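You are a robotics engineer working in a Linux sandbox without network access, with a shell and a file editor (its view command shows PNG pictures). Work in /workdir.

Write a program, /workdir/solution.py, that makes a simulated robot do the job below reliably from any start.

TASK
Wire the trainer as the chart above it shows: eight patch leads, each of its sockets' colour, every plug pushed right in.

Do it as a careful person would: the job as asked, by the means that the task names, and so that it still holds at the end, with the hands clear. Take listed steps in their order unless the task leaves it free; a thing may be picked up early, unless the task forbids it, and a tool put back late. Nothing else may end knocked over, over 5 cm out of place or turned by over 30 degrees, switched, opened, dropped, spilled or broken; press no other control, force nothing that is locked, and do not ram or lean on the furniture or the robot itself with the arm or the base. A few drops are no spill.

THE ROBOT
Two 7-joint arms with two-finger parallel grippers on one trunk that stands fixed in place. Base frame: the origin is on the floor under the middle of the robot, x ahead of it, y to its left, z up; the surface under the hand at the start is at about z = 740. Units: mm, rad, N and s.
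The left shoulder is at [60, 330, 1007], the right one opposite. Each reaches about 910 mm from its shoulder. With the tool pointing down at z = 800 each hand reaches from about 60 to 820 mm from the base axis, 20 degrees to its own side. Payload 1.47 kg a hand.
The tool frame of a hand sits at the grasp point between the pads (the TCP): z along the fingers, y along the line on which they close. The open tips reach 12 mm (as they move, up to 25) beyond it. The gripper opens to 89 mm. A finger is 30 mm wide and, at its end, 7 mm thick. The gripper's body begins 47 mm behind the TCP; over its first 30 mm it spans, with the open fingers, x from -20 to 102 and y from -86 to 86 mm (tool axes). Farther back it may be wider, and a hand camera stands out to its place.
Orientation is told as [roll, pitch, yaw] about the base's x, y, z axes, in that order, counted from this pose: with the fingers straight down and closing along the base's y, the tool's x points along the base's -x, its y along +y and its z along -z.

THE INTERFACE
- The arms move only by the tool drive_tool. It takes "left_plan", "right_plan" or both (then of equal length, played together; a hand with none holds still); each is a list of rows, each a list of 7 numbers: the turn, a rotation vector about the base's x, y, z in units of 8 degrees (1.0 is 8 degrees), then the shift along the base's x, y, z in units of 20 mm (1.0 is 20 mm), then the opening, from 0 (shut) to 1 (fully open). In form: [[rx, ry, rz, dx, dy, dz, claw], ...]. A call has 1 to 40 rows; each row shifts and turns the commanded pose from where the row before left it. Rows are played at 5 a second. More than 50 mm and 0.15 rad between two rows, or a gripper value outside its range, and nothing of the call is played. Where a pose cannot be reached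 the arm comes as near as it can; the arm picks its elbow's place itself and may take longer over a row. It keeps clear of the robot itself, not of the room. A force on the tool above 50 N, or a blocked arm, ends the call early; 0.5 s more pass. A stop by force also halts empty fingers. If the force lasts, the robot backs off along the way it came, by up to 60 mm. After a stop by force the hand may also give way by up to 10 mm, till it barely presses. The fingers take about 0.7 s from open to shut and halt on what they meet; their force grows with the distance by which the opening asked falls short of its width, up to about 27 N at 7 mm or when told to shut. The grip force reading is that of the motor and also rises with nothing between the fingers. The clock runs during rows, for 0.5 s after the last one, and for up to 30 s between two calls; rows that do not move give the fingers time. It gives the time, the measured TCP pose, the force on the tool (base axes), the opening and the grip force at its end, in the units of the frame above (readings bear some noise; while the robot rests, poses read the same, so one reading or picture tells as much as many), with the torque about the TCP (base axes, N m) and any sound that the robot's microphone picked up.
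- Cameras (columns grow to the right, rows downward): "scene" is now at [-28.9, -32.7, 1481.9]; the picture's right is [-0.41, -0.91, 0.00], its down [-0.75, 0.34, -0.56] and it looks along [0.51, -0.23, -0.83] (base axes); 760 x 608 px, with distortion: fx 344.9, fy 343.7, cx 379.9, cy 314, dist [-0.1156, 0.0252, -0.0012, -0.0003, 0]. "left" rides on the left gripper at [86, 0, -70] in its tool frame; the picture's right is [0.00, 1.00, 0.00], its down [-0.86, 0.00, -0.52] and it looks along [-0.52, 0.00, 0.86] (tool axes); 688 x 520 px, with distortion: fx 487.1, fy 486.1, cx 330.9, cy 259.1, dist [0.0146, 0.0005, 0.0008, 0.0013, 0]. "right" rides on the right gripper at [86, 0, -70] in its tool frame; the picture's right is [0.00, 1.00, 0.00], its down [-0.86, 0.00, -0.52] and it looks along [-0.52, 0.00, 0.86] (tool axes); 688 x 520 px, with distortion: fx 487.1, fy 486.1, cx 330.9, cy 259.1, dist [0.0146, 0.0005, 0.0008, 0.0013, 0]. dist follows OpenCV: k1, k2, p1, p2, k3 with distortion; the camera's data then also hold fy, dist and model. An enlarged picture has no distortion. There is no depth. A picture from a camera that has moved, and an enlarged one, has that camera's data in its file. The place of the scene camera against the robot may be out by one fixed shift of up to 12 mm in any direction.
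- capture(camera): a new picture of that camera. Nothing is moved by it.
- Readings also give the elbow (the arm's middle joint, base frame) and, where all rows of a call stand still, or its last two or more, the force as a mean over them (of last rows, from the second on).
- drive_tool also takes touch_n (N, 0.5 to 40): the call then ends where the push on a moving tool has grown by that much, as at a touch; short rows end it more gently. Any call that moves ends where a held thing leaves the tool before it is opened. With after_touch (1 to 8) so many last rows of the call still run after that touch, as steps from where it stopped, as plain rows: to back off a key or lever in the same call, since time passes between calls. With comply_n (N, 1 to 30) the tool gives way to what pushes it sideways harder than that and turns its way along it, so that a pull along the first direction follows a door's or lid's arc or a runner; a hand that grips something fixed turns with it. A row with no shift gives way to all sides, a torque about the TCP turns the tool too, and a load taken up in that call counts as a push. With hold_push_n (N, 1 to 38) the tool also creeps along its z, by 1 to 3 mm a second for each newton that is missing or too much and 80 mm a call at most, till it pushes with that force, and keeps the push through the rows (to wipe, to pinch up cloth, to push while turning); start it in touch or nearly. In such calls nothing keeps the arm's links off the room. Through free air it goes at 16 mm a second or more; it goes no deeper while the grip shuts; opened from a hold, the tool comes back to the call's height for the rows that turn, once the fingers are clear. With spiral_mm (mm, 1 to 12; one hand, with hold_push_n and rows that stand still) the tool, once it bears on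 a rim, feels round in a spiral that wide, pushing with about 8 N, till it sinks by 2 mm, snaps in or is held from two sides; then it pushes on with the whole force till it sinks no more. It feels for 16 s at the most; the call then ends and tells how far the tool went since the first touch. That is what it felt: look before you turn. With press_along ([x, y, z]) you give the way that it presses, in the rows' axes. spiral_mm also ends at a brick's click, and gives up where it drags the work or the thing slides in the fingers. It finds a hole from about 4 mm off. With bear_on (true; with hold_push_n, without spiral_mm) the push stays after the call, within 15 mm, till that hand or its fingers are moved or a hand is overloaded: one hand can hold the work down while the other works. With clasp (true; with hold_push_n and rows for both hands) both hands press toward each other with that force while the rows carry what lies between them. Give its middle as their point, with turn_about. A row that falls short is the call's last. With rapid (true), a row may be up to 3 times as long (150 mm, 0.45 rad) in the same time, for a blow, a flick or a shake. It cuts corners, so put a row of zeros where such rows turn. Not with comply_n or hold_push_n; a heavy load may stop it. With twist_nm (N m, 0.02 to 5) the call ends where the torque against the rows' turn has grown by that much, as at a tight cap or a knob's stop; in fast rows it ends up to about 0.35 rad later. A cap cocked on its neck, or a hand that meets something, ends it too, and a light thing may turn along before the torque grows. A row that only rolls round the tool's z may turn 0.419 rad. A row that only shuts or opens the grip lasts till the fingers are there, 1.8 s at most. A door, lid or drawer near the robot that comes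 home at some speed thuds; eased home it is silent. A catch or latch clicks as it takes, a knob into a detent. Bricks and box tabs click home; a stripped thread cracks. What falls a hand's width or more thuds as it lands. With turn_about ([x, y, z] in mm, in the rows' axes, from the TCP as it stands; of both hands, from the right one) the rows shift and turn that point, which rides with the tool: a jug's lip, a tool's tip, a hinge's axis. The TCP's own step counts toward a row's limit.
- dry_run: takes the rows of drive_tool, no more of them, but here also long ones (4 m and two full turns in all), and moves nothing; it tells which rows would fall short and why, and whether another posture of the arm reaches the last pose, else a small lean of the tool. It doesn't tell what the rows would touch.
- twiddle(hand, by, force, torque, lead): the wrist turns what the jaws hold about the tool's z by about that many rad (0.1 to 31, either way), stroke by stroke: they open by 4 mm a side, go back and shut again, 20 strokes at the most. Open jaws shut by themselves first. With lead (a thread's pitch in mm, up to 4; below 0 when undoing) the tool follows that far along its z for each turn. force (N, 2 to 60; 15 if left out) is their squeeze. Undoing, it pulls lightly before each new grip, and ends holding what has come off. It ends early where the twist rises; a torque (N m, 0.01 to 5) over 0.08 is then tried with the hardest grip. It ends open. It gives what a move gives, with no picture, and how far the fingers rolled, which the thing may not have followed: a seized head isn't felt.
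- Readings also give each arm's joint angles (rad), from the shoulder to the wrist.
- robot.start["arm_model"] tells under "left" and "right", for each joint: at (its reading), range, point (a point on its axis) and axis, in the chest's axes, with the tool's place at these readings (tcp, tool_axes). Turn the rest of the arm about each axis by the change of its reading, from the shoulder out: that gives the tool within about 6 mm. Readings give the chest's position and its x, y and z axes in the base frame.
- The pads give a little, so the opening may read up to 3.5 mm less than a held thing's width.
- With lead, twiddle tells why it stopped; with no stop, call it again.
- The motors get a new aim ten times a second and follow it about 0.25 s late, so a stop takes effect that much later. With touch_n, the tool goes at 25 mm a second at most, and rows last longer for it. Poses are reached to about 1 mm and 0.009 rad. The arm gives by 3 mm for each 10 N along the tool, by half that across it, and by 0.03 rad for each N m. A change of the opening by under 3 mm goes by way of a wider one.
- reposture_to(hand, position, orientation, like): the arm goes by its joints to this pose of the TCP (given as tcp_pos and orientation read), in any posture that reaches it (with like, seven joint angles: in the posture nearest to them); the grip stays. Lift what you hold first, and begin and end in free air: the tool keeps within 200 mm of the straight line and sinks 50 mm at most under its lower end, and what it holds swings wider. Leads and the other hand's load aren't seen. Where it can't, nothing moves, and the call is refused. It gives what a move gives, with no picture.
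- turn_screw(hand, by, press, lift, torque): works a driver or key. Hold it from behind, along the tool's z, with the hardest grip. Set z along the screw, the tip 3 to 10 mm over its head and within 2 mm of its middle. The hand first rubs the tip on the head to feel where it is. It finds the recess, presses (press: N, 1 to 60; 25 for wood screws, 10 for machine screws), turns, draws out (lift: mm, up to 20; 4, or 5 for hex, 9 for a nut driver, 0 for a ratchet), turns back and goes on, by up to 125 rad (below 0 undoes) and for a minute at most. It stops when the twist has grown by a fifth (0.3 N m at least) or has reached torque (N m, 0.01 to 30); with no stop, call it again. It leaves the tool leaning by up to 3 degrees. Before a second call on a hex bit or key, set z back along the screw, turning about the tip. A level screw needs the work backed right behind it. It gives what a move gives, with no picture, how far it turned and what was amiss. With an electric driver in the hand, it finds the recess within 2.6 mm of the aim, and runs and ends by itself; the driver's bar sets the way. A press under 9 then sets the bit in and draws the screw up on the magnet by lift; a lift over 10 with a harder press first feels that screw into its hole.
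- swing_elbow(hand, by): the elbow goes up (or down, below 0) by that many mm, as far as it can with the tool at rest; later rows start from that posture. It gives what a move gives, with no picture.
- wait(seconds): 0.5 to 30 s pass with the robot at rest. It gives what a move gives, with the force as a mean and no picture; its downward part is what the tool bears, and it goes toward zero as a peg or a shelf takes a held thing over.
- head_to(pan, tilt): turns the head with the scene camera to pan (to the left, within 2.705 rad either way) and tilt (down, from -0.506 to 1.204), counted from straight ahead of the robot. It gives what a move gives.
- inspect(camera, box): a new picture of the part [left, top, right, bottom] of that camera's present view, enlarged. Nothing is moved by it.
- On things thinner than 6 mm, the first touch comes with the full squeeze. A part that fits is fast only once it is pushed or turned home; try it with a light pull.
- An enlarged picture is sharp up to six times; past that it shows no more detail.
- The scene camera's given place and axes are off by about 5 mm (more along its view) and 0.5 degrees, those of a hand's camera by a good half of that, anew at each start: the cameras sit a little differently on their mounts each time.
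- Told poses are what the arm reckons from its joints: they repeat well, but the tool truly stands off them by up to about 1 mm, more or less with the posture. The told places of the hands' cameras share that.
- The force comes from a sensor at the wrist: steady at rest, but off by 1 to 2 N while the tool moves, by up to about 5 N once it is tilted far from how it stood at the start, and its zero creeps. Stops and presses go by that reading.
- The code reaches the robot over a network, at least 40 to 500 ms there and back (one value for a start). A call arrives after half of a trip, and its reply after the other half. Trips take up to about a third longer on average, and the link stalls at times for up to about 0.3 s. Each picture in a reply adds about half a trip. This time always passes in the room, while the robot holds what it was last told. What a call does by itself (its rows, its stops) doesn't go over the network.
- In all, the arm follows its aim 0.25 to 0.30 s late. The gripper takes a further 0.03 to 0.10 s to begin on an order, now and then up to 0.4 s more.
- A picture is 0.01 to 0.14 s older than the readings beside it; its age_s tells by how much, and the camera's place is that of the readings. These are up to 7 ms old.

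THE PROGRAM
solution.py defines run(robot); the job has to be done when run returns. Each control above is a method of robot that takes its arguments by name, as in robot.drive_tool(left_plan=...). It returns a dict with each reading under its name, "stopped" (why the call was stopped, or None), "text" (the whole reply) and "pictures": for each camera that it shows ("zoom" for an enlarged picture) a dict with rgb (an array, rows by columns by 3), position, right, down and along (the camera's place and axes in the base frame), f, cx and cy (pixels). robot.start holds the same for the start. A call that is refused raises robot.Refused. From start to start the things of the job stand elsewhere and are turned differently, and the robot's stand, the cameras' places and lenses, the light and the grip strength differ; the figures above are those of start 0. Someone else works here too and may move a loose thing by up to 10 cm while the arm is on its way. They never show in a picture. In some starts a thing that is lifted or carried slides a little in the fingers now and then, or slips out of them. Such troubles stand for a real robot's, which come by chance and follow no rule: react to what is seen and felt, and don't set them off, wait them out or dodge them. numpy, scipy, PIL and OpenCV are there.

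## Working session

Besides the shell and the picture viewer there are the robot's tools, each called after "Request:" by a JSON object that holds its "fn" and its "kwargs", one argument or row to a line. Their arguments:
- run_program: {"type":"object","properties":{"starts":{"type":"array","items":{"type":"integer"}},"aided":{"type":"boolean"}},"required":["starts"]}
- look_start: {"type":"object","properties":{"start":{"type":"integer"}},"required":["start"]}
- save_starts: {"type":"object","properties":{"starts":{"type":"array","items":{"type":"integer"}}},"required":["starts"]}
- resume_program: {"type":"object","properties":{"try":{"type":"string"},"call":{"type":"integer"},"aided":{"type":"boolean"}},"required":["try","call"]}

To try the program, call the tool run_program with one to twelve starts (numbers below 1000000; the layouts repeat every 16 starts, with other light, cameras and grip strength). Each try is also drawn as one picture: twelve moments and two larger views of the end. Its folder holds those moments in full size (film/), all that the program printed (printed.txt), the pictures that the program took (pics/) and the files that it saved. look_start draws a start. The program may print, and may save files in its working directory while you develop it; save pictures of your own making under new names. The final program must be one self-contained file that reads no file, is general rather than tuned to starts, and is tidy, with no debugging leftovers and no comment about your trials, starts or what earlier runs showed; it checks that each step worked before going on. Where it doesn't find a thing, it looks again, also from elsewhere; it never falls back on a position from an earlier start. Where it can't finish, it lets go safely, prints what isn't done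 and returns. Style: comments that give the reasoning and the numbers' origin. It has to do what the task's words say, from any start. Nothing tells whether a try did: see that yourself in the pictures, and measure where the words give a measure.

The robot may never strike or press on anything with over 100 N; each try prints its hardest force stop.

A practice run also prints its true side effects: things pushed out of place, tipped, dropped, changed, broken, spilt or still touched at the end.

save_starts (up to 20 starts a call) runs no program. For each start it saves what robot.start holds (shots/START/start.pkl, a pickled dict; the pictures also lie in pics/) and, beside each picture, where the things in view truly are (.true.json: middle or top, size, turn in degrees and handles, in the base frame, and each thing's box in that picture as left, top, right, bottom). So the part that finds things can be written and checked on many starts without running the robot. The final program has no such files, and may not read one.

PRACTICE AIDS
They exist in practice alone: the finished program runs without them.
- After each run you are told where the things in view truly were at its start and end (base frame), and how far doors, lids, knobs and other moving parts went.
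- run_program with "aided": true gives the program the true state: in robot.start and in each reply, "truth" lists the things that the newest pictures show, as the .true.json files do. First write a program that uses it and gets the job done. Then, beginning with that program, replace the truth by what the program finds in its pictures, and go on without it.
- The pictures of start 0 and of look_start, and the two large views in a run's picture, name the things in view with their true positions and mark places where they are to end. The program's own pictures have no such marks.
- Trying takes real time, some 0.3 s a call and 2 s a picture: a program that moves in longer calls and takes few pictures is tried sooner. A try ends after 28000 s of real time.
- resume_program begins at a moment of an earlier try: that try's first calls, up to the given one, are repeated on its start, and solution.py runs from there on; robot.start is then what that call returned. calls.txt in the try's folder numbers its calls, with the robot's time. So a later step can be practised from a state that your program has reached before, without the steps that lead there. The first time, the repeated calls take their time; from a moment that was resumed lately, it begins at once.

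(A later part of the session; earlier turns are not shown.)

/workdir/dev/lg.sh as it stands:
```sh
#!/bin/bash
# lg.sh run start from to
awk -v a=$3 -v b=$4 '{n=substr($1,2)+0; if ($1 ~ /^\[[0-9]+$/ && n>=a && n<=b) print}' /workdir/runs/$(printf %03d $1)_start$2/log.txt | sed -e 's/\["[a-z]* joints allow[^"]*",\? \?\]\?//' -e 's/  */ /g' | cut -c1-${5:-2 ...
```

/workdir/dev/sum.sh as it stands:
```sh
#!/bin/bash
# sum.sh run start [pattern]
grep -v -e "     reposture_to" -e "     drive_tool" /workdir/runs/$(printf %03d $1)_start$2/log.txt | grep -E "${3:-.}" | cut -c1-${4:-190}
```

```bash
cd /workdir; dev/lg.sh 17 0 195 240 230 | grep -v -e "reposture_to" -e "way in" | head -90
```

```text
[195 410s 677r] shot
[195 410s 677r] === lead 6 15 15
[198 414s 681r] drive_tool right 1.6s 1.2r [ 381. -522.7 986.1] F [ 0. -0.8 -0.2] w 88.7 q [ 0.96 0.94 -1.85 1.99 0.56 1.69 2.02] 
[200 415s 684r] drive_tool right 1.8s 1.2r [ 381. -522.7 986.1] F [ 0. -0.7 0. ] w 25.6 q [ 0.96 0.94 -1.85 1.99 0.56 1.69 2.02] 
[200 417s 684r] survey [-120. -282.] y(-175,-211) 0.89 c98/0 g(-167,-311) 0.88 c0/0
[200 417s 684r] free plug doubts [12, 15] [[300.0], [124.0]]
[200 417s 684r] free plug 15 [-167.38 -311.32 6.5 ] [-0.05 -1. 0. ] expected [-150. -349. 6.5] [ 0.01 -1. 0. ]
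[200 417s 685r] berth green [-167.38 -311.32 6.5 ] [-0.05 -1. 0. ] to [-165. -349. 6.5] [ 0.01 -1. 0. ] (90, 0, 19.0, 26.0) 1.1123042458469994
[200 417s 685r] take right green [-167.38 -311.32 6.5 ] [-0.05 -1. 0. ] Grip(slant=90, twist=0, behind=19.0, opening=26.0) (0.0, 0.0) 1.1123042458469994
[203 424s 693r] close look [([1.9, 2.1], np.float64(0.81))]
[204 424s 694r] drive_tool right 1.8s 1.5r [ 340.6 -531. 838.7] F [ 0.4 -0.1 0.1] w 25.6 q [ 0.88 -1.35 -1.35 2.54 -1.26 1.52 -1.23] 
[205 426s 696r] drive_tool right 3.6s 2.4r [ 340.9 -531.9 771.9] F [0.1 0. 0.1] w 25.6 q [ 0.9 -1.39 -1.56 2.57 -1.46 1.42 -1.21] 
[206 429s 697r] drive_tool right 1.6s 1.2r [ 341.6 -531.6 765.4] F [0.1 0. 0.5] w 25.6 q [ 0.9 -1.38 -1.58 2.57 -1.48 1.41 -1.2 ] stopped in row 4 (right hand): TOUCH 
[206 431s 697r] touch [ 0.51 -0.08 1.78]
[208 431s 700r] drive_tool right 1.6s 1.4r [ 341.5 -531.6 765.4] F [ 0.1 -0.2 0.1] w 12.1 q [ 0.9 -1.38 -1.58 2.57 -1.48 1.41 -1.2 ] 
[209 432s 702r] drive_tool right 1.2s 1.5r [ 341.3 -531.4 788.2] F [0.1 0.1 0.1] w 12.1 q [ 0.89 -1.37 -1.51 2.56 -1.41 1.43 -1.21] 
[210 434s 711r] drive_tool right 6.2s 9.2r [ 340.9 -572.1 779.6] F [ 0.3 -0.1 -0.1] w 12.1 q [ 0.88 -1.39 -1.55 2.48 -1.44 1.44 -1.36] 
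[211 440s 713r] drive_tool right 1.9s 2.5r [ 340.7 -571.8 765.3] F [ 0.1 -0.1 0.3] w 12.1 q [ 0.89 -1.39 -1.59 2.48 -1.48 1.41 -1.36] stopped in row 5 (right hand): TOUCH 
[212 442s 715r] drive_tool right 1.5s 1.7r [ 340.7 -571.8 765.3] F [ 0. -0.3 0.3] w 14.0 q [ 0.89 -1.39 -1.59 2.48 -1.48 1.41 -1.36] 
[213 443s 716r] drive_tool right 1.0s 0.8r [ 341. -572. 768.7] F [ 0. -0.2 0.1] w 14.0 q [ 0.89 -1.39 -1.58 2.48 -1.47 1.42 -1.36] 
[214 444s 718r] change grip [-6.3] [ 0.18 -0.73 5.08]
[215 444s 722r] drive_tool right 3.4s 4.4r [ 340.8 -552.7 773.3] F [ 0.8 -0.4 0.3] w 14.0 q [ 1.04 -1.16 -1.57 2.72 -1.83 1.51 -0.89] 
[216 448s 723r] drive_tool right 1.6s 1.4r [ 340.6 -552.8 768.8] F [0.6 0. 0.6] w 14.0 q [ 1.05 -1.17 -1.59 2.72 -1.84 1.51 -0.89] stopped in row 4 (right hand): TOUCH 
[216 449s 723r] touch [-0.1 -0.35 1.03]
[218 449s 727r] drive_tool right 1.6s 1.7r [ 340.7 -552.8 769. ] F [ 0.7 -0.5 0.7] w 12.1 q [ 1.05 -1.17 -1.59 2.72 -1.84 1.51 -0.89] 
[219 451s 728r] drive_tool right 1.2s 1.6r [ 340.4 -552.7 792.9] F [ 0.5 -0.4 0.3] w 12.1 q [ 1.01 -1.16 -1.49 2.73 -1.76 1.53 -0.92] 
[220 452s 740r] drive_tool right 7.6s 11.6r [ 340.4 -450.5 917.6] F [ 0.6 -0.7 -0.3] w 12.1 q [ 1.14 -1.1 -0.95 2.68 -1.2 1.76 -0.81] 
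[220 460s 740r] swivel 0.1 0.1 [ 1.14 -1.1 -0.95 2.68 -1.2 1.76 -0.81] [ 1.71 -1.54 -1.14 1.86 -0.88 1.85 -2.14]
[222 462s 748r] drive_tool right 1.6s 3.5r [ 521.7 -381. 949. ] F [-0.3 -0.3 -0.3] w 12.1 q [ 1.79 -1.51 -1.24 1.76 -0.92 1.78 -2.21] 
[223 464s 750r] gripped front -5.9 (119) rear 6.1 (0.067)
[223 464s 750r] rings [3, 4, 7] bench [-0.1 2.51 1.49] hole [0. 0. 0.]
[224 464s 753r] drive_tool right 1.6s 2.3r [ 526.5 -368.3 955.4] F [ 0. -0.2 -0.2] w 12.1 q [ 1.82 -1.5 -1.24 1.75 -0.9 1.78 -2.19] 
[225 465s 754r] rings [3, 4, 7] bench [0.62 2.02 1.43] hole [0. 0. 0.]
[226 465s 757r] drive_tool right 1.7s 2.5r [ 516.8 -389.9 945.2] F [ 0.1 -0.3 -0.3] w 12.1 q [ 1.76 -1.52 -1.25 1.77 -0.92 1.79 -2.23] 
[227 467s 759r] rings [3, 4] bench [-0.51 0.71 3.51] hole [0. 0. 0.]
[228 467s 761r] drive_tool right 2.1s 2.4r [ 506.7 -357.8 916.6] F [ 0.1 -0.5 0. ] w 12.1 q [ 1.74 -1.56 -1.29 1.9 -0.95 1.71 -2.17] 
[229 469s 767r] drive_tool right 3.1s 6.0r [ 520.8 -357.5 903.6] F [-0.3 0. -0.4] w 12.1 q [ 1.77 -1.56 -1.32 1.86 -0.97 1.69 -2.2 ] 
[229 472s 767r] probe (0, 0) from [-10. -0.14 -0.01] to [9.16 0.4 0.63] F [ 0.07 -0.42 -0.27]
[230 472s 768r] drive_tool right 1.3s 1.6r [ 522.8 -358.4 900.1] F [-0.4 -0.2 -0.4] w 12.1 q [ 1.78 -1.58 -1.32 1.85 -0.99 1.7 -2.19] 
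[230 474s 768r] stage False [13.16 -0.32 -0.5 ] [13.05 0. -0.72] F [-0.28 -0.41 -0.14]
[231 474s 770r] drive_tool right 1.2s 1.6r [ 525.6 -357.9 897.5] F [-0.3 -0.4 -0.4] w 12.1 q [ 1.79 -1.58 -1.33 1.84 -0.99 1.7 -2.2 ] 
[231 475s 770r] stage False [17.16 -0.32 0.07] [16.87 -0.14 -0.23] F [-0.21 -0.24 -0.27]
[232 475s 772r] drive_tool right 1.2s 1.8r [ 529. -357.9 894.7] F [-0.4 -0.3 -0.2] w 12.1 q [ 1.8 -1.58 -1.33 1.83 -1. 1.69 -2.2 ] 
[232 476s 772r] stage False [21.16 -0.21 0.26] [21.25 0.23 -0.02] F [-0.42 -0.24 -0.15]
[233 476s 773r] drive_tool right 1.0s 1.3r [ 528.9 -357.8 894.9] F [-0.3 -0.3 -0.2] w 12.1 q [ 1.8 -1.58 -1.33 1.83 -1. 1.69 -2.2 ] 
[233 477s 773r] push False [21.04 0.23 0.1 ] F [-0.35 -0.18 -0.11]
[234 477s 778r] drive_tool right 2.9s 5.1r [ 481.9 -381.5 978.4] F [-0.4 -0.3 -0.5] w 12.1 q [ 1.69 -1.5 -1.17 1.87 -0.84 1.81 -2.16] 
[234 480s 778r] SETBACK the green plug didn't snap into socket 6
[234 480s 778r] swivel 12.8 2.8 [ 1.69 -1.5 -1.17 1.87 -0.84 1.81 -2.16] [ 1.25 -1.64 -1.23 2.79 -0.86 1.43 2.22]
[236 486s 804r] drive_tool right 5.4s 10.9r [ 290.5 -233.8 783.2] F [-0.3 -0.3 -0.1] w 12.1 q [ 1.16 -1.66 -1.71 2.85 -1.29 1.32 2.13] 
[237 492s 807r] drive_tool right 1.8s 3.1r [ 290.6 -233.5 770.9] F [ 0.1 -0.7 0.8] w 12.1 q [ 1.17 -1.65 -1.76 2.85 -1.34 1.3 2.12] stopped in row 5 (right hand): TOUCH 
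[238 493s 809r] drive_tool right 1.2s 1.8r [ 290.5 -233.3 770.9] F [-0.2 -0.2 -0.1] w 25.9 q [ 1.17 -1.65 -1.76 2.85 -1.34 1.3 2.12] 
[239 494s 813r] drive_tool right 2.6s 4.0r [ 301.6 -272.4 852.1] F [-0.3 0. 0.1] w 25.9 q [ 1.13 -1.69 -1.41 2.77 -1. 1.48 2.08] 
[240 497s 814r] shot
[240 497s 814r] === lead 6 15 15
```

```bash
cd /workdir; dev/sum.sh 17 0 "stage|push|probe|gripped|truth|===|change grip|SETBACK" 170 | head -80
```

```text
[19 41s 56r] === lead 7 12 None
[39 100s 169r] gripped front -0.4 (100) rear 0.8 (0.158)
[41 106s 179r] probe (0, 0) from [-9.17 -0.05 -0.45] to [ 8.99 -0.63 -0.63] F [-2.05 -0.18 -2.05]
[42 107s 182r] stage False [12.99  0.5   0.5 ] [11.09 -0.49 -0.67] F [-6.93  0.21 -2.05]
[43 108s 185r] stage False [16.99  0.9   1.04] [15.02 -0.33 -0.52] F [-7.85  0.04 -2.38]
[44 109s 187r] stage True [20.99  1.16  1.45] [16.35 -0.41 -0.48] F [-15.13  -0.52  -3.07]
[45 110s 189r] push True [16.37 -0.12 -0.47] F [-1.84  1.14 -1.5 ]
[56 126s 215r] === lead 3 13 None
[76 182s 309r] gripped front -1.4 (95) rear -0.1 (0.165)
[78 187s 318r] probe (0, 0) from [-9.13 -0.29 -0.5 ] to [ 8.93 -1.79 -0.45] F [-2.46 -3.15 -0.51]
[79 188s 319r] stage False [8.93 1.43 0.36] [ 8.94 -1.55 -0.36] F [-1.11 -4.07 -1.71]
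[80 189s 322r] stage False [12.93  2.67  0.65] [12.62 -1.25 -0.33] F [-2.81 -4.33 -1.37]
[81 190s 324r] stage False [16.93  3.67  0.91] [14.79 -0.4   0.18] F [-7.12 -4.73 -1.8 ]
[82 192s 325r] stage False [20.93  3.99  0.77] [18.31 -0.44  0.3 ] F [-10.16  -5.2   -0.93]
[83 193s 327r] stage True [24.93  4.34  0.53] [20.01 -0.19  0.12] F [-15.6   -6.27  -1.09]
[84 194s 329r] push True [20.19 -0.35 -0.04] F [-1.2  -1.35  0.46]
[94 206s 346r] === lead 5 14 None
[112 254s 421r] gripped front 0.2 (63) rear 0.2 (0.146)
[114 260s 430r] probe (0, 0) from [-8.94 -0.03 -0.11] to [ 8.47 -1.41 -0.64] F [-2.61 -1.85 -1.17]
[115 261s 432r] stage False [12.47  1.12  0.51] [10.94 -1.14 -0.58] F [-5.86 -2.44 -2.07]
[116 262s 434r] stage False [16.47  2.04  0.97] [14.3  -0.6  -0.54] F [-7.98 -2.96 -2.12]
[117 263s 436r] stage True [20.47  2.52  1.4 ] [16.58 -0.86 -0.48] F [-13.36  -2.45  -3.65]
[118 264s 437r] stage True [24.47  3.21  1.79] [17.32 -0.8  -0.2 ] F [-25.02  -3.3   -3.57]
[119 266s 440r] push True [17.37 -0.38 -0.25] F [-2.47 -0.65 -1.82]
[124 270s 447r] === lead 5 14 14
[142 304s 496r] change grip [] [-0.69  0.42  4.78]
[151 324s 539r] gripped front -0.4 (73) rear 1.2 (0.083)
[153 329s 548r] probe (0, 0) from [-9.96 -0.54 -0.7 ] to [ 8.9  -0.53  0.01] F [-3.12 -1.19 -1.82]
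[154 330s 550r] stage False [12.9   0.42 -0.01] [10.68 -0.67 -0.12] F [-7.92 -1.43 -1.71]
[155 331s 552r] stage True [16.9   0.95  0.08] [14.23 -0.19  0.13] F [-8.2  -1.99 -1.35]
[156 333s 554r] stage True [20.9   1.11 -0.02] [15.57 -0.32  0.47] F [-13.93  -1.32  -1.48]
[157 334s 556r] stage True [24.9   1.37 -0.4 ] [16.2   0.09  0.79] F [-24.76  -0.78  -4.29]
[158 335s 557r] push True [16.35  0.44  0.88] F [-1.83 -0.83  2.33]
[163 340s 565r] === lead 6 15 None
[182 393s 651r] gripped front -1.1 (43) rear 0.3 (0.153)
[184 398s 659r] probe (0, 0) from [-9.95 -0.38  0.08] to [ 8.26 -1.68 -0.49] F [-3.88 -3.23 -0.92]
[185 400s 661r] stage False [8.26 1.34 0.39] [ 8.24 -1.09 -0.56] F [-1.68 -3.58 -1.22]
[186 401s 663r] stage False [12.26  2.22  0.84] [11.56  0.44 -0.05] F [-2.96 -3.22 -2.  ]
[187 402s 664r] stage False [16.26  1.86  0.88] [13.67  0.53 -0.35] F [-10.38  -3.    -1.69]
[188 403s 666r] stage False [20.26  1.44  1.17] [16.71  0.28 -0.18] F [-10.81  -2.36  -1.51]
[189 404s 668r] stage True [24.26  1.22  1.31] [18.66  0.42 -0.04] F [-18.37  -2.82  -1.64]
[190 406s 670r] push True [18.49  0.46  0.  ] F [-1.49  0.22 -0.97]
[195 410s 677r] === lead 6 15 15
[214 444s 718r] change grip [-6.3] [ 0.18 -0.73  5.08]
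[223 464s 750r] gripped front -5.9 (119) rear 6.1 (0.067)
[229 472s 767r] probe (0, 0) from [-10.    -0.14  -0.01] to [9.16 0.4  0.63] F [ 0.07 -0.42 -0.27]
[230 474s 768r] stage False [13.16 -0.32 -0.5 ] [13.05  0.   -0.72] F [-0.28 -0.41 -0.14]
[231 475s 770r] stage False [17.16 -0.32  0.07] [16.87 -0.14 -0.23] F [-0.21 -0.24 -0.27]
[232 476s 772r] stage False [21.16 -0.21  0.26] [21.25  0.23 -0.02] F [-0.42 -0.24 -0.15]
[233 477s 773r] push False [21.04  0.23  0.1 ] F [-0.35 -0.18 -0.11]
[234 480s 778r] SETBACK the green plug didn't snap into socket 6
[240 497s 814r] === lead 6 15 15
[262 554s 900r] change grip [-5.8] [1.5  0.46 4.98]
[275 577s 943r] gripped front -0.0 (78) rear 3.2 (0.060)
[277 582s 951r] probe (0, 0) from [-9.38 -0.27  0.16] to [ 9.55 -0.48 -0.22] F [-0.35 -0.34 -0.36]
[278 584s 952r] stage False [13.55  0.38  0.17] [14.02  0.51  0.1 ] F [-0.35 -0.39 -0.12]
[279 585s 954r] stage False [17.55 -0.02  0.09] [18.27 -0.5  -0.03] F [-0.28 -0.58 -0.03]
[280 586s 956r] stage False [21.55  0.38  0.11] [20.17  0.35 -0.04] F [-5.1   0.47 -2.38]
[281 588s 957r] stage False [25.55  0.09  0.14] [20.41 -0.05  0.21] F [-15.43  -0.32  -3.59]
[282 589s 959r] push False [20.3   0.04  0.26] F [-3.11  0.45  0.35]
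[283 592s 965r] SETBACK the green plug didn't snap into socket 6
[289 608s 1008r] === lead 6 15 15
[307 648s 1075r] change grip [] [-0.09 -0.31  5.48]
[309 653s 1083r] SETBACK the fingers came down on something
[312 656s 1090r] === lead 6 15 15
[332 709s 1179r] change grip [] [-0.11 -0.64  4.98]
[341 729s 1222r] gripped front -5.7 (85) rear 8.9 (0.033)
[345 736s 1236r] probe (0, 0) from [-9.32 -0.17 -0.39] to [10.03  0.7  -0.26] F [ 0.28  0.18 -0.68]
[346 737s 1239r] stage False [14.03 -0.56  0.21] [11.37 -0.35 -0.25] F [-8.77  0.07 -1.39]
[347 738s 1241r] stage False [18.03 -0.28  0.41] [11.57 -0.48  0.73] F [-19.39   1.32  -2.25]
[348 739s 1243r] stage False [22.03  0.11 -0.18] [20.87  1.71  0.72] F [-4.24  2.3   1.25]
[349 740s 1245r] push False [21.06  1.81  0.65] F [-1.76  1.5   2.37]
[350 743s 1251r] SETBACK the green plug didn't snap into socket 6
[356 756s 1280r] === lead 6 15 15
[373 787s 1318r] change grip [-13.2] [-0.12  0.07  4.68]
[386 811s 1358r] gripped front -3.9 (66) rear 4.4 (0.075)
[388 816s 1369r] probe (0, 0) from [-8.67  0.12  0.21] to [9.22 0.35 0.26] F [-0.5  -0.24 -0.27]
[389 817s 1371r] stage False [13.22 -0.28 -0.21] [13.82 -0.33  0.39] F [-0.07 -0.33  0.38]
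[390 818s 1373r] stage False [17.22 -0.01 -0.52] [17.56  0.85 -0.53] F [ 0.   -0.11  0.17]
[391 819s 1375r] stage False [21.22 -0.7  -0.1 ] [22.09 -0.3   0.48] F [ 0.07 -0.2   0.7 ]
```

```bash
cd /workdir; cat dev/pv.py; ls runs/017_start0/pics | head -100 | tr '\n' ' '; python dev/pv.py 3 520 17:0:203 17:0:207 17:0:214 17:0:217 17:0:223 17:0:151
```

```text
# pv.py cols width run:start:call ... -> tmp/a.png
exec(open('/workdir/dev/off.py').read())
c,w=int(sys.argv[1]),int(sys.argv[2]); ims=[]
for a in sys.argv[3:]:
    r,s,n=map(int,a.split(':'))
    fs=sorted(glob.glob(f'/workdir/runs/{r:03d}_start{s}/c*.pkl')); ns=[int(f[-8:-4]) for f in fs]; n=max(k for k in ns if k<=n)
    v,pose,b,st=load(r,n,s); im=v.rgb[...,::-1].copy()
    if pose is not None: im=im[::-1,::-1].copy()
    h=int(w*520/688); k=min(w/im.shape[1],h/im.shape[0]); im=cv2.resize(im,None,fx=k,fy=k,interpolation=cv2.INTER_AREA)
    o=np.zeros((h,w,3),np.uint8); o[:im.shape[0],:im.shape[1]]=im[:h,:w]; cv2.putText(o,f'{r}:{s}:{n}',(4,14),0,0.5,(0,0,255),1); ims.append(o)
while len(ims)%c: ims.append(ims[0]*0)
cv2.imwrite('/workdir/tmp/a.png',np.vstack([np.hstack(ims[i:i+c]) for i in range(0,len(ims),c)]))
000_left.json 000_left.png 000_right.json 000_right.png 000_scene.json 000_scene.png 001_left.json 001_left.png 002_right.json 002_right.png 010_right.json 010_right.png 017_scene.json 017_scene.png 018_zoom.json 018_zoom.png 023_left.json 023_left.png 031_right.json 031_right.png 035_right.json 035_right.png 040_right.json 040_right.png 050_right.json 050_right.png 062_right.json 062_right.png 068_right.json 068_right.png 070_scene.json 070_scene.png 071_zoom.json 071_zoom.png 074_right.json 074_right.png 079_right.json 079_right.png 084_right.json 084_right.png 096_right.json 096_right.png 108_right.json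 108_right.png 114_right.json 114_right.png 116_zoom.json 116_zoom.png 120_right.json 120_right.png 123_right.json 123_right.png 128_right.json 128_right.png 137_right.json 137_right.png 149_right.json 149_right.png 151_zoom.json 151_zoom.png 155_right.json 155_right.png 159_right.json 159_right.png 163_right.json 163_right.png 171_right.json 171_right.png 174_right.json 174_right.png 181_right.json 181_right.png 192_right.json 192_right.png 194_zoom.json 194_zoom.png 197_right.json 197_right.png 201_right.json 201_right.png 206_right.json 206_right.png 215_right.json 215_right.png 227_right.json 227_right.png 229_zoom.json 229_zoom.png 233_right.json 233_right.png 238_right.json 238_right.png 242_right.json 242_right.png 250_right.json 250_right.png 253_right.json 253_right.png 259_right.json 259_right.png 
```

View /workdir/tmp/a.png

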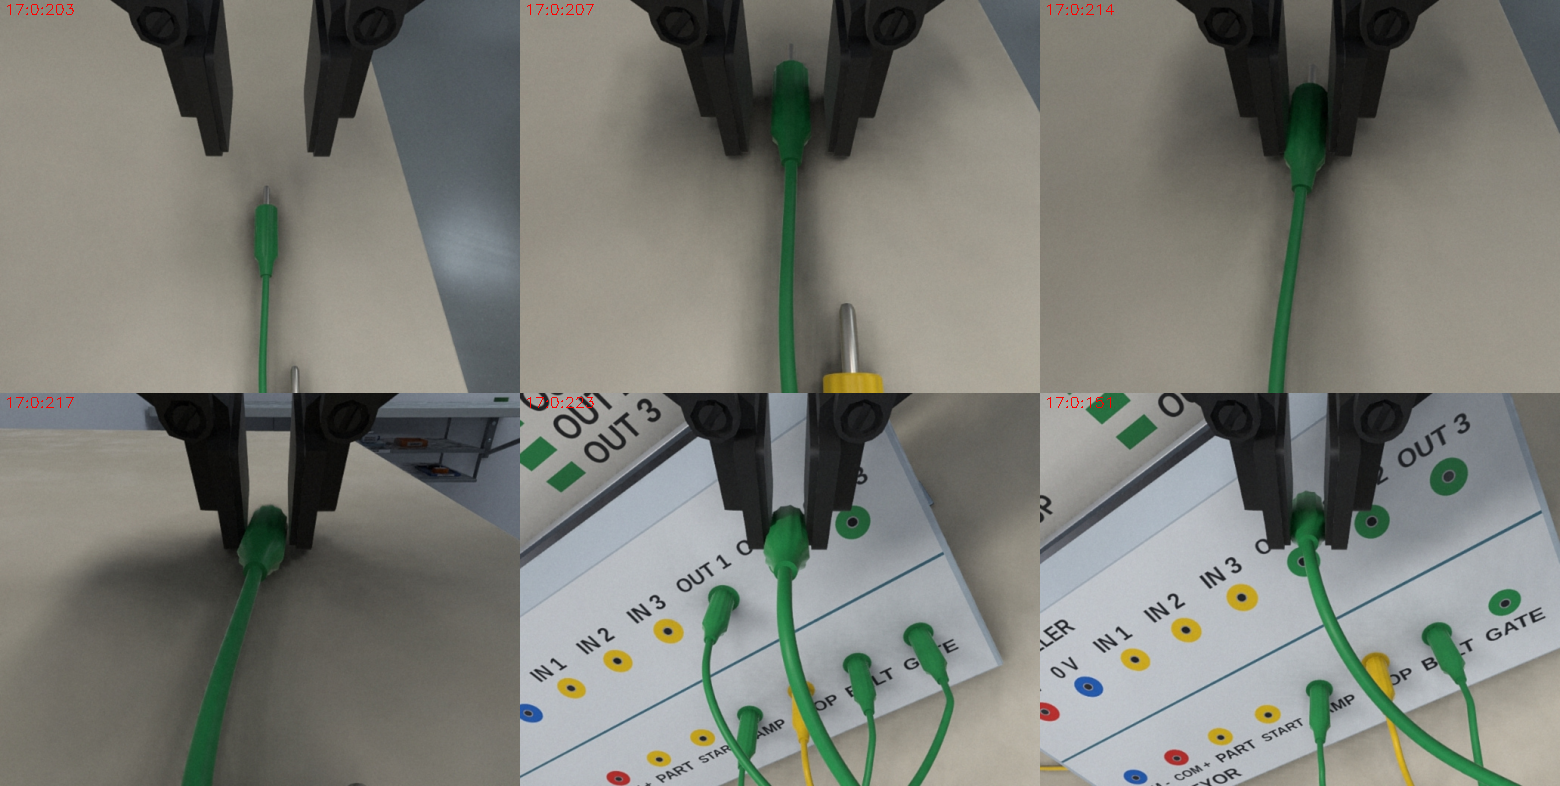

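```bash
cd /workdir; for s in 0 1 2 3 4 5 6 8 11 12 14 15; do echo "-- $s"; dev/sum.sh 17 $s "berth|change grip|gripped|probe|push|SETBACK" 200 | awk '/berth/{p=1} p{print} /push|SETBACK/{p=0}' | sed -E -e 's/^\[([0-9]+) [0-9]+s [0-9]+r\]/\1/' -e 's/berth green .* to \[ *([-0-9.]+) +([-0-9.]+) .*\] \[ *([-0-9.]+) +([-0-9.]+) .*\] \((.*)\) .*/BERTH \1 \2 pin \3 \4 (\5)/' -e 's/change grip (\[[^]]*\]).*/slid \1/' -e 's/gripped front ([-0-9.]+) \([0-9]+\) rear ([-0-9.]+).*/g \1 \2/' -e 's/probe.*to \[ *([-0-9.]+).*F \[ *([-0-9.]+).*/probe \1 F\2/' -e 's/push (True|False) \[ *([-0-9.]+).*/push \1 \2/' -e 's/SETBACK/!!/' | cut -c1-70 | awk '{ if ($2=="BERTH") printf "\n"; printf "%s | ", $0 } END {print ""}'; done
```

```text
-- 0

129 BERTH -175.87 -305.57 pin -0.25 -0.97 (90, 0, 19.0, 26.0) | 142 slid [] | 151 g -0.4 1.2 | 153 probe 8.9 F-3.12 | 158 push True 16.35 | 
200 BERTH -165. -349. pin 0.01 -1. (90, 0, 19.0, 26.0) | 214 slid [-6.3] | 223 g -5.9 6.1 | 229 probe 9.16 F0.07 | 233 push False 21.04 | 
247 BERTH -171. -358.37 pin -0.49 -0.87 (90, 0, 19.0, 26.0) | 262 slid [-5.8] | 275 g -0.0 3.2 | 277 probe 9.55 F-0.35 | 282 push False 20.3 | 
294 BERTH -220.87 38.57 pin -0.27 0.96 (90, 0, 19.0, 26.0) | 307 slid [] | 309 !! the fingers came down on something | 
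318 BERTH -216. -328.37 pin -0.49 -0.87 (90, 0, 19.0, 26.0) | 332 slid [] | 341 g -5.7 8.9 | 345 probe 10.03 F0.28 | 349 push False 21.06 | 
360 BERTH -165. -349. pin 0.01 -1. (90, 0, 19.0, 26.0) | 373 slid [-13.2] | 386 g -3.9 4.4 | 388 probe 9.22 F-0.5 | 392 push False 22.37 | 
404 BERTH -205.87 38.57 pin -0.27 0.96 (90, 0, 28, 18.5) | 418 slid [] | 429 g 0.6 -5.1 | 431 probe -0.75 F-1.77 | 434 probe -0.49 F-1.2 | 437 probe -0.72 F-0.78 | 440 probe -0.62 F-1.13 | 443 probe -0.92 F-1.48 | 446 g 0.6 7.3 | 448 probe 9.19 F-4.67 | 452 push True 15.56 | 
-- 1

128 BERTH -150. -322. pin 0. -1. (90, 0, 19.0, 26.0) | 141 slid [-14.3] | 150 g -3.6 6.0 | 152 probe 9.94 F-0.28 | 161 push False 23.38 | 
240 BERTH -195. -349. pin 0. -1. (90, 0, 19.0, 26.0) | 253 slid [-7.4] | 266 g -3.3 7.1 | 268 probe 10.11 F-0.21 | 273 push False 21.74 | 360 berth yellow [-157.38 -228.79    6.5 ] [-0.06 -1.    0.  ] to [-18 | 373 slid [-16.2] | 382 g -1.3 -0.4 | 384 probe 8.71 F-2.97 | 391 push True 19.98 | 
401 BERTH -195. -223. pin 0. -1. (90, 0, 19.0, 26.0) | 414 slid [-6.] | 429 probe 9.71 F-0.57 | 436 push False 20.61 | 
-- 2

140 BERTH -160.87 110.57 pin -0.26 0.97 (90, 0, 19.0, 26.0) | 154 slid [] | 163 g 1.0 4.1 | 165 probe 8.2 F-5.37 | 169 push True 14.53 | 
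234 BERTH -165. -349. pin -0. -1. (90, 0, 19.0, 26.0) | 247 slid [] | 256 g -6.7 8.7 | 262 probe 10.17 F-0.07 | 266 push False 23.2 | 
277 BERTH -165. -349. pin -0. -1. (90, 0, 19.0, 26.0) | 290 slid [-13.6] | 299 g -0.4 -0.6 | 301 probe 8.84 F-1.27 | 307 push True 20.7 | 
324 BERTH -190.87 -221.57 pin -0.26 -0.97 (105, 0, 19.0, 26.0) | 340 slid [-0.4] | 352 g 0.2 1.6 | 354 probe 8.87 F-0.78 | 358 push True 14.98 | 
-- 3

157 BERTH -175.87 -305.57 pin -0.26 -0.97 (90, 0, -2, 18.5) | 172 slid [] | 177 !! the fingers didn't close on the green lead alone | 
184 BERTH -216. -286.37 pin -0.5 -0.86 (90, 0, 19.0, 26.0) | 197 slid [-2.3] | 206 g 0.5 -4.8 | 208 probe 10.14 F0.07 | 218 push False 19.63 | 
-- 4

132 BERTH -165. -307. pin -0. -1. (90, 0, 19.0, 26.0) | 145 slid [-2.3] | 154 g 1.0 3.4 | 156 probe 6.53 F-0. | 161 push True 12.37 | 
207 BERTH -165. -349. pin -0. -1. (90, 0, 19.0, 26.0) | 220 slid [-3.8] | 229 g -4.7 6.2 | 233 probe 9.36 F-0.14 | 244 push False 18.73 | 
-- 5

173 BERTH -165. -307. pin -0. -1. (90, 0, 19.0, 26.0) | 186 slid [1.8] | 195 g -0.5 0.9 | 197 probe 8.03 F-2.33 | 202 push True 16.54 | 
261 BERTH -195. -349. pin -0. -1. (90, 0, 19.0, 26.0) | 275 slid [-5.6] | 288 g -2.3 8.4 | 290 probe 9.95 F0.21 | 295 push False 21.27 | 
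307 BERTH -195. 55. pin 0. 1. (90, 0, 19.0, 26.0) | 307 !! no way to the green plug | 
312 BERTH -201. 64.37 pin -0.5 0.87 (90, 0, 28, 26.0) | 327 slid [] | 338 g -6.5 8.3 | 340 probe 9.26 F0.78 | 347 push False 21.36 | 
393 BERTH -195. -223. pin -0. -1. (90, 0, 8, 26.0) | 407 slid [-5.7] | 422 probe 9.41 F0.28 | 428 push False 22.11 | 
-- 6

127 BERTH -150. -337. pin -0. -1. (90, 0, 19.0, 26.0) | 140 slid [1.9] | 149 g -0.4 0.7 | 151 probe 8.26 F-2.55 | 156 push True 17.33 | 
198 BERTH -195. -349. pin -0. -1. (90, 0, 19.0, 26.0) | 211 slid [-2.1] | 224 g -2.1 3.4 | 226 probe 10.12 F0.07 | 233 push False 23.14 | 
244 BERTH -186. -343.37 pin -0.5 -0.87 (90, 0, 19.0, 26.0) | 257 slid [-0.3] | 266 g -4.0 -2.8 | 272 probe 9.77 F-0.99 | 277 push True 22.33 | 
293 BERTH -195. 181. pin 0. 1. (90, 0, 19.0, 26.0) | 307 slid [] | 317 g -3.2 -0.6 | 321 probe 8.86 F-2.69 | 327 push False 20.22 | 
338 BERTH -201. 160.37 pin -0.5 0.87 (90, 0, 19.0, 26.0) | 353 slid [0.7] | 362 g -1.9 -1.3 | 364 probe 9.48 F-0.85 | 369 push True 21.47 | 
-- 8

136 BERTH -150. -337. pin -0. -1. (90, 0, 19.0, 26.0) | 149 slid [] | 154 !! the fingers didn't close on the green lead alone | 
222 BERTH -186. -343.37 pin -0.5 -0.87 (90, 0, 19.0, 26.0) | 236 slid [-5.2] | 245 g -0.8 0.5 | 247 probe 1.87 F-1.48 | 250 probe 1.85 F-0.99 | 253 probe 7.18 F-4.38 | 259 push True 17.77 | 
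269 BERTH -195. -223. pin -0. -1. (90, 0, 19.0, 26.0) | 282 slid [-1.4] | 291 g -4.1 3.4 | 295 probe 3.89 F-1.2 | 298 probe 3.75 F-1.13 | 301 probe 6.99 F-3.82 | 310 push False 22.04 | 
332 BERTH -216. -202.37 pin -0.5 -0.87 (90, 0, 19.0, 26.0) | 346 slid [] | 355 g 1.4 2.8 | 357 probe -0.79 F-2.19 | 360 probe 4.21 F0.57 | 363 probe -0.76 F-2.12 | 366 probe -0.9 F-1.41 | 369 probe -0.9 F-1.13 | 372 g 1.4 2.9 | 374 probe -0.61 F-1.34 | 377 probe -0.26 F-1.06 | 380 probe -0.92 F-1.06 | 383 probe 4.14 F1.48 | 386 probe -0.8 F-1.27 | 388 !! the pin didn't go into socket 7 | 
401 BERTH -150. 211. pin 0. 1. (90, 0, 19.0, 18.5) | 415 slid [] | 417 !! the fingers came down on something | 
424 BERTH -150. 211. pin 0. 1. (90, 0, 19.0, 18.5) | 438 slid [-1.5] | 447 g -2.0 -1.9 | 449 probe 8.42 F-3.11 | 459 push False 21.83 | 
-- 11

130 BERTH -160.87 -320.57 pin -0.26 -0.96 (90, 0, 19.0, 26.0) | 143 slid [-1.7] | 152 g 2.2 1.6 | 154 probe 6.41 F-0.22 | 159 push True 12.74 | 
202 BERTH -150. -364. pin -0.01 -1. (90, 0, 19.0, 26.0) | 215 slid [-3.7] | 228 g -0.0 -5.3 | 230 probe 7.53 F-3.95 | 240 push False 20.03 | 
253 BERTH -195. -349. pin -0.01 -1. (90, 0, 19.0, 26.0) | 267 slid [-0.9] | 276 g -1.6 6.7 | 278 probe 9.14 F-1.06 | 283 push True 21.36 | 
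299 BERTH -195. -223. pin -0.01 -1. (90, 0, 19.0, 26.0) | 313 slid [-4.] | 319 !! the right hand was stopped: stopped in row 2 (right hand): the  | 
335 BERTH -216. -202.37 pin -0.5 -0.86 (90, 0, 19.0, 26.0) | 349 slid [] | 358 g -6.9 8.6 | 364 probe 9.29 F-0.28 | 369 push False 21.71 | 
-- 12

128 BERTH -190.87 -305.57 pin -0.26 -0.97 (90, 0, -2, 26.0) | 141 slid [-2.5] | 154 g -1.4 7.6 | 156 probe 10.51 F-0. | 160 push False 23.93 | 
230 BERTH -175.87 -347.57 pin -0.26 -0.97 (90, 0, 19.0, 26.0) | 243 slid [] | 252 g -2.7 4.6 | 256 probe 8.36 F-4.6 | 267 push False 12.61 | 
-- 14

136 BERTH -160.87 110.57 pin -0.26 0.97 (90, 0, 19.0, 26.0) | 151 slid [] | 160 g -0.0 1.2 | 162 probe 8.39 F-2.47 | 167 push True 17.17 | 
208 BERTH -190.87 -347.57 pin -0.26 -0.97 (60, 0, 19.0, 26.0) | 222 slid [-9.5] | 231 g -2.0 -2.1 | 233 probe 9.36 F-1.13 | 240 push False 20.44 | 
252 BERTH -180. 70. pin -0. 1. (90, 0, 19.0, 26.0) | 267 slid [1.7] | 276 g -4.3 4.4 | 280 probe 9.92 F-1.13 | 289 push False 19.69 | 
-- 15

142 BERTH -195. -307. pin -0. -1. (90, 0, 19.0, 26.0) | 155 slid [-3.] | 168 g 1.6 4.1 | 170 probe 9.92 F-0.21 | 181 push False 22.4 | 
265 BERTH -175.87 -347.57 pin -0.26 -0.97 (90, 0, 19.0, 26.0) | 278 slid [] | 287 g -3.5 3.8 | 293 probe 9.76 F-0.63 | 299 push False 21.02 | 
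390 BERTH -216. -328.37 pin -0.5 -0.86 (120, 0, 19.0, 18.5) | 406 slid [] | 411 !! the fingers didn't close on the green lead alone | 
418 BERTH -165. -349. pin -0. -1. (90, 0, 8, 26.0) | 431 slid [] | 436 !! the fingers didn't close on the green lead alone | 
```

```bash
cd /workdir; cat src/45_plugs.py
```

```text
class Plug:
    """A plug: its colour, the middle of its body's front face and the way its pin points."""

    def __init__(self, colour, face, pin, outline=1.0):
        self.colour, self.face, self.pin = colour, np.array(face, float), unit(pin)
        self.outline = outline      # share of its outline that the picture showed clearly
        self.around = None          # maps of the cords and the other plugs that lie beside it

    def at(self, behind):
        return self.face - np.multiply.outer(behind, self.pin)

    def matches(self, other, within=12.0):
        """Whether two sightings are of the same plug. Neighbours lie at least 13 mm apart."""
        return (self.colour == other.colour and self.pin @ other.pin > 0.9
                and np.linalg.norm(self.at(15) - other.at(15)) < within)

    def turned(self, degrees, behind):
        """The plug swung round on the bench, about a point of its axis."""
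        pin = turn(UP, degrees) @ self.pin
        return Plug(self.colour, self.at(behind) + behind * pin, pin)

    def rims(self):
        """Points on the rims of body and cone; the plug's outline is their hull."""
        t = np.linspace(0, 2 * np.pi, 20, endpoint=False)[:, None]
        side = unit(np.cross(self.pin, [0.01, 0.02, 1]))
        ring = np.cos(t) * side + np.sin(t) * np.cross(side, self.pin)
        return np.vstack([self.at(0) + BODY_R * ring, self.at(BODY_LEN) + BODY_R * ring,
                          self.at(PLUG_LEN) + TAIL_R * ring])


def seated_plug(bench, socket, colour=None):
    return Plug(colour, bench.point(SOCKETS[socket]), bench.way(-FACE_N))


def coloured(view, plug, colours):
    """The share of a plug's body that has one of these colours in a picture. Its front half is left
    out, since a socket's ring would show there."""
    side = unit(np.cross(plug.pin, plug.face - view.eye))
    points = plug.at(np.arange(18.0, BODY_LEN, 2))[:, None] + np.arange(-4, 5, 2)[:, None] * side
    return view.sample(np.max([view.colours()[c] for c in colours], axis=0), points).mean()


def fit_plug(view, place, x, spread, reaches=(3.5, 2.0, 1.5)):
    """Fit the outline of the plug place(x) to its colour's edges. x is held to its first value
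    within `spread`; `reaches` (mm) is how far edges are sought in each round. Returns x and the plug."""
    first = x = np.array(x, float)
    plug = place(x)
    chance = view.colours()[plug.colour]
    scale = view.K[0, 0] / ((plug.at(15) - view.eye) @ view.axes[:, 2])      # pixels to the mm
    for reach in reaches:
        uv = view.project(place(x).rims())
        hull = cv2.convexHull(uv.astype(np.float32), returnPoints=False)[:, 0]
        sides = uv[np.roll(hull, -1)] - uv[hull]
        ends = np.r_[0, np.cumsum(np.linalg.norm(sides, axis=1))]
        along = (np.arange(80) + 0.5) / 80 * ends[-1]
        k = np.searchsorted(ends, along) - 1
        share = ((along - ends[k]) / (ends[k + 1] - ends[k]))[:, None]

        def outline(x):
            uv = view.project(place(x).rims())
            return uv[hull[k]] * (1 - share) + uv[np.roll(hull, -1)[k]] * share

        spots = outline(x)
        normal = unit(sides[k][:, ::-1] * [1, -1])
        normal *= np.sign(((spots - spots.mean(0)) * normal).sum(1))[:, None]
        t = np.linspace(-1, 1, 29) * max(reach * scale, 3.0)
        profile = cv2.remap(chance, *(spots[:, None] + t[:, None] * normal[:, None]).astype(np.float32)
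                            .transpose(2, 0, 1), cv2.INTER_LINEAR)
        # Only stretches with the colour inside and none outside count: the cord, or another
        # plug of the same colour, spoils the rest.
        clean = (profile[:, :3].min(1) > 0.55) & (profile[:, -3:].max(1) < 0.35)
        edge = t[0] + (t[1] - t[0]) * (np.clip(2 * profile - 0.5, 0, 1).sum(1) - 0.5)
        found = spots + edge[:, None] * normal

        def misfit(v):
            # The last unknown widens the outline all round, as blur does to a patch of colour.
            off = (((outline(v[:-1]) - found) * normal).sum(1) + v[-1]) / max(0.4 * scale, 0.7)
            return np.r_[off * clean, (v[:-1] - first) / spread, v[-1] / 0.5]

        fit = least_squares(misfit, np.r_[x, 0], loss="soft_l1", max_nfev=12)
        x = fit.x[:-1]
    plug = place(x)
    plug.outline = (clean & (np.abs(fit.fun[:80]) < 2)).mean()
    return x, plug


def hull_mask(view, solids):
    """The pixels covered by convex solids, each given by its corners."""
    mask = np.zeros(view.rgb.shape[:2], np.uint8)
    for corners in solids:
        corners = corners[(corners - view.eye) @ view.axes[:, 2] > 5]
        if len(corners) > 2:
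            cv2.fillConvexPoly(mask, cv2.convexHull(view.project(corners).astype(np.int32)), 1)
    return mask


def hidden_mask(view, bench, plugged):
    """Where a picture doesn't show the bench top: trainer, plugs in it, chart and own fingers."""
    profile = [(BOX_FRONT, 0), (BOX_FRONT, 23), (68, BOX_TOP), (BOX_BACK, BOX_TOP), (BOX_BACK, 0)]
    solids = [bench.point([(x, y, z) for x, z in profile for y in np.linspace(-BOX_SIDE, BOX_SIDE, 9)]),
              bench.point([CHART_FOOT + u * CHART_UP + [0, y, 0] for u in np.linspace(0, 330, 9)
                           for y in np.linspace(-CHART_SIDE, CHART_SIDE, 9)])]
    solids += [seated_plug(bench, s).rims() for s in plugged]
    return hull_mask(view, solids + view.fingers)


class Flat:
    """A picture laid out flat on a plane at some height over the bench, in squares of 1 mm."""

    ANGLES = np.radians(np.arange(0, 360, 7.5))
    MARGIN = 45

    def __init__(self, view, bench, plugged, height):
        x, y = np.meshgrid(np.arange(BENCH_FRONT - 40, BENCH_BACK, 1.0), np.arange(-650, 650, 1.0), indexing="ij")
        self.points = bench.point(np.stack([x, y, np.full_like(x, height)], -1))
        self.uv = view.project(self.points).astype(np.float32)
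        self.free = 1 - hidden_mask(view, bench, plugged)

    def of(self, image):
        return cv2.remap(image * self.free, self.uv[..., 0], self.uv[..., 1], cv2.INTER_LINEAR)

    def match(self, flat, cells, parts):
        """Score a pattern at these cells, for each of the ANGLES. Its parts are (points, weight), with
        points given as mm behind the cell and mm to the side."""
        points = np.array([p for part, _ in parts for p in part], float)
        weights = np.concatenate([[w / len(part)] * len(part) for part, w in parts])
        ways = np.column_stack([np.cos(self.ANGLES), np.sin(self.ANGLES)])[:, None]
        offsets = np.rint(-points[:, :1] * ways + points[:, 1:] * ways[..., ::-1] * [-1, 1]).astype(int) + self.MARGIN
        flat = np.pad(flat, self.MARGIN)
        return np.array([flat[cells[:, :1] + o[:, 0], cells[:, 1:] + o[:, 1]] @ weights for o in offsets])


def lying_plugs(view, bench, plugged, colours=COLOURS):
    """The plugs that lie on the bench in a picture."""
    plane, plugs = Flat(view, bench, plugged, BODY_R), []
    # A plug seen from above, from the middle of its body: body and cone, and round about it.
    # What differs between its two ends tells which way it points.
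    body = [(a, s) for a in range(-14, 15, 4) for s in (-4, 0, 4)]
    rear = [(a, s) for a in (18, 21) for s in (-2, 2)] + [(a, 0) for a in (24, 27, 30)]
    beside = [(a, s) for a in range(-13, 15, 5) for s in (-11, 11)]
    bare = [(-22, s) for s in (-4, 0, 4)] + [(-25, 0), (-28, 0)] + [(a, s) for a in (25, 29) for s in (-7, 7)]
    for colour in colours:
        flat = plane.of(view.colours()[colour])
        thick = cv2.blur(flat, (7, 7)) > 0.7        # a cord alone is too thin for this
        cells = np.argwhere(thick[::2, ::2]) * 2
        if not 0 < len(cells) < 20000:
            continue
        score = plane.match(flat, cells, ((body, 0.7), (rear, 0.3), (beside, -0.3), (bare, -0.3)))
        best, taken = score.max(0), []
        for k in np.argsort(-best):
            if best[k] < 0.6:
                break
            middle = plane.points[tuple(cells[k])]
            if any(np.linalg.norm(p.at(np.arange(-4, 44, 3.0)) - middle, axis=1).min() < 9.5 for p in taken):
                continue

            def place(v):
                pin = bench.way([np.cos(v[2]), np.sin(v[2]), 0])
                return Plug(colour, middle + [v[0], v[1], 0] + pin * BODY_LEN / 2, pin)

            taken.append(fit_plug(view, place, [0, 0, plane.ANGLES[score[:, k].argmax()]], [3, 3, 0.15])[1])
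        # One that hangs over the edge may look much like one that lies beyond it.
        plugs += [p for p in taken if p.outline > 0.4 and bench.local(p.at(BODY_LEN))[0] > BENCH_FRONT]
    return plugs


def bare_cords(view, bench, plugged, colour, near):
    """Straight stretches of cord with room for a finger on each side, the nearest to a point first.
    Each is given as a plug whose face is the stretch's middle."""
    plane, found = Flat(view, bench, plugged, CORD_R), []
    own, every = plane.of(view.colours()[colour]), plane.of(np.max(list(view.colours().values()), axis=0))
    x, y, _ = np.moveaxis(bench.local(plane.points), -1, 0)
    # The loops of finished leads hang over the bench up to 70 mm from the trainer.
    cells = np.argwhere((own > 0.5) & (x > BENCH_FRONT + 8) & ((x < BOX_FRONT - 70) | (np.abs(y) > BOX_SIDE + 25))
                        & (np.linalg.norm(plane.points - near, axis=2) < 220))
    if not len(cells):
        return found
    line = plane.match(own, cells, [([(a, 0) for a in range(-12, 13, 2)], 1.0)])
    sides = plane.match(every, cells, [([(a, side * s) for a in range(-16, 17, 4) for s in (6, 9, 12, 15, 18)
                                         for side in (-1, 1)], 1.0)])
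    score = np.where(line > 0.5, line - 8 * sides, -np.inf)
    points = plane.points[tuple(cells.T)]
    for k in np.argsort(np.linalg.norm(points - near, axis=1) / 60 - score.max(0)):
        if score[:, k].max() > 0 and all(np.linalg.norm(points[k] - p.face) > 20 for p in found):
            angle = plane.ANGLES[score[:, k].argmax()]
            found.append(Plug(colour, points[k], bench.way([np.cos(angle), np.sin(angle), 0])))
    return found


def surroundings(view, plug, others):
    """Two maps in squares of 1 mm, with a lying plug's face in the middle: of everything that the
    picture shows of leads beside it, and of what among that stands as high as a plug."""
    own = cv2.dilate(hull_mask(view, [plug.rims()]), np.ones((3, 3), np.uint8),
                     iterations=int(np.ceil(1.5 * view.K[0, 0] / np.linalg.norm(plug.face - view.eye))))
    other = np.max([chance * (1 - own) if colour == plug.colour else chance
                    for colour, chance in view.colours().items()], axis=0)
    steps = np.arange(-AROUND, AROUND + 1.0)
    points = plug.at(steps)[:, None] + steps[:, None] * np.cross(UP, plug.pin)
    leads = view.sample(other, points - 2 * UP)
    # Even two cords side by side are under 7 mm wide. Pins have no colour, and are added.
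    high = cv2.morphologyEx((leads > 0.5).astype(np.uint8), cv2.MORPH_OPEN, cv2.getStructuringElement(cv2.MORPH_ELLIPSE, (7, 7)))
    for pin in (p.at(np.arange(-PIN_LEN, 0, 2)) for p in others if p is not plug):
        high |= np.linalg.norm(points[:, :, None] - pin, axis=3).min(2) < 2.5
    return leads, high


def tied_to(view, plug, others):
    """For each of the other plugs, whether its colour runs on to it from a plug in the picture."""
    if not others:
        return []
    # Grown by about 4 mm, a cord is still in one piece where another one crosses it.
    grow = int(4 * view.K[0, 0] / np.linalg.norm(plug.face - view.eye)) * 2 + 1
    parts = ndimage.label(cv2.dilate((view.colours()[plug.colour] > 0.4).astype(np.uint8), np.ones((grow, grow))))[0]
    labels = [set(parts[hull_mask(view, [p.rims()]) > 0]) - {0} for p in [plug] + others]
    return [int(bool(labels[0] & own)) for own in labels[1:]]


def gripped_plug(view, pose, likely):
    """How a plug sits in the fingers (tool axes), or None if it can't be made out. `likely` gives
    its place along its own axis, which the camera can't tell, as it sees the plug nearly end-on.

    Two arcs show on the hand's side: the rim of the body's face, as the first sharp edge beyond the
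    body, and the end of the tail, which is lighter than the cone below it."""
    back, side = np.cross(likely.pin, [0, 1, 0]), np.array([0, 1.0, 0])
    image = cv2.GaussianBlur(view.rgb.astype(np.float32), (0, 0), 0.8)
    shifts, asides, t = np.arange(-10, 10, 0.1), np.arange(-1.5, 1.6, 0.25), np.linspace(-0.9, 0.9, 15)[:, None]

    def arcs(behind, radius):
        points = (likely.at(behind) + radius * (np.cos(t) * back + np.sin(t) * side)
                  + shifts[:, None, None, None] * back + asides[:, None, None] * side)
        return view.sample(image, pose[0] + points.reshape(len(shifts), -1, 3) @ pose[1].T).reshape(points.shape)

    def step(values, reach):
        return np.roll(values, -reach, 0) - np.roll(values, reach, 0)

    rim = np.percentile(np.linalg.norm(step(arcs(0, BODY_R), 4), axis=3), 35, axis=2)[5:-5].max(1)
    # The plug is seldom more than 3 mm off its usual place; an edge further off is more often a shadow.
    likelier = rim * np.exp(-(shifts[5:-5] / 5) ** 2)
    peaks = np.flatnonzero((rim == ndimage.maximum_filter1d(rim, 15)) & (likelier > max(18, 0.3 * likelier.max())))
    if not len(peaks):
        return None
    front = shifts[5 + peaks[0]]
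    light = np.log(arcs(PLUG_LEN, TAIL_R).max(3) + 10).mean(2)
    # Taking off the broad change leaves the sharp one, without the shading of the cone.
    end = (step(light, 9) / 3 - step(light, 3))[10:-10].max(1)
    end *= np.exp(-((shifts[10:-10] + 0.5 * front) / 7) ** 2)
    rear = shifts[10 + end.argmax()] if end.max() > 0.02 else 0.0
    DEV_log("gripped", "front %.1f (%.0f) rear %.1f (%.3f)" % (front, rim[peaks[0]], rear, end.max()))  # DEV
    face = likely.face + front * back
    return Plug(likely.colour, face, face - likely.at(PLUG_LEN) - rear * back)
```

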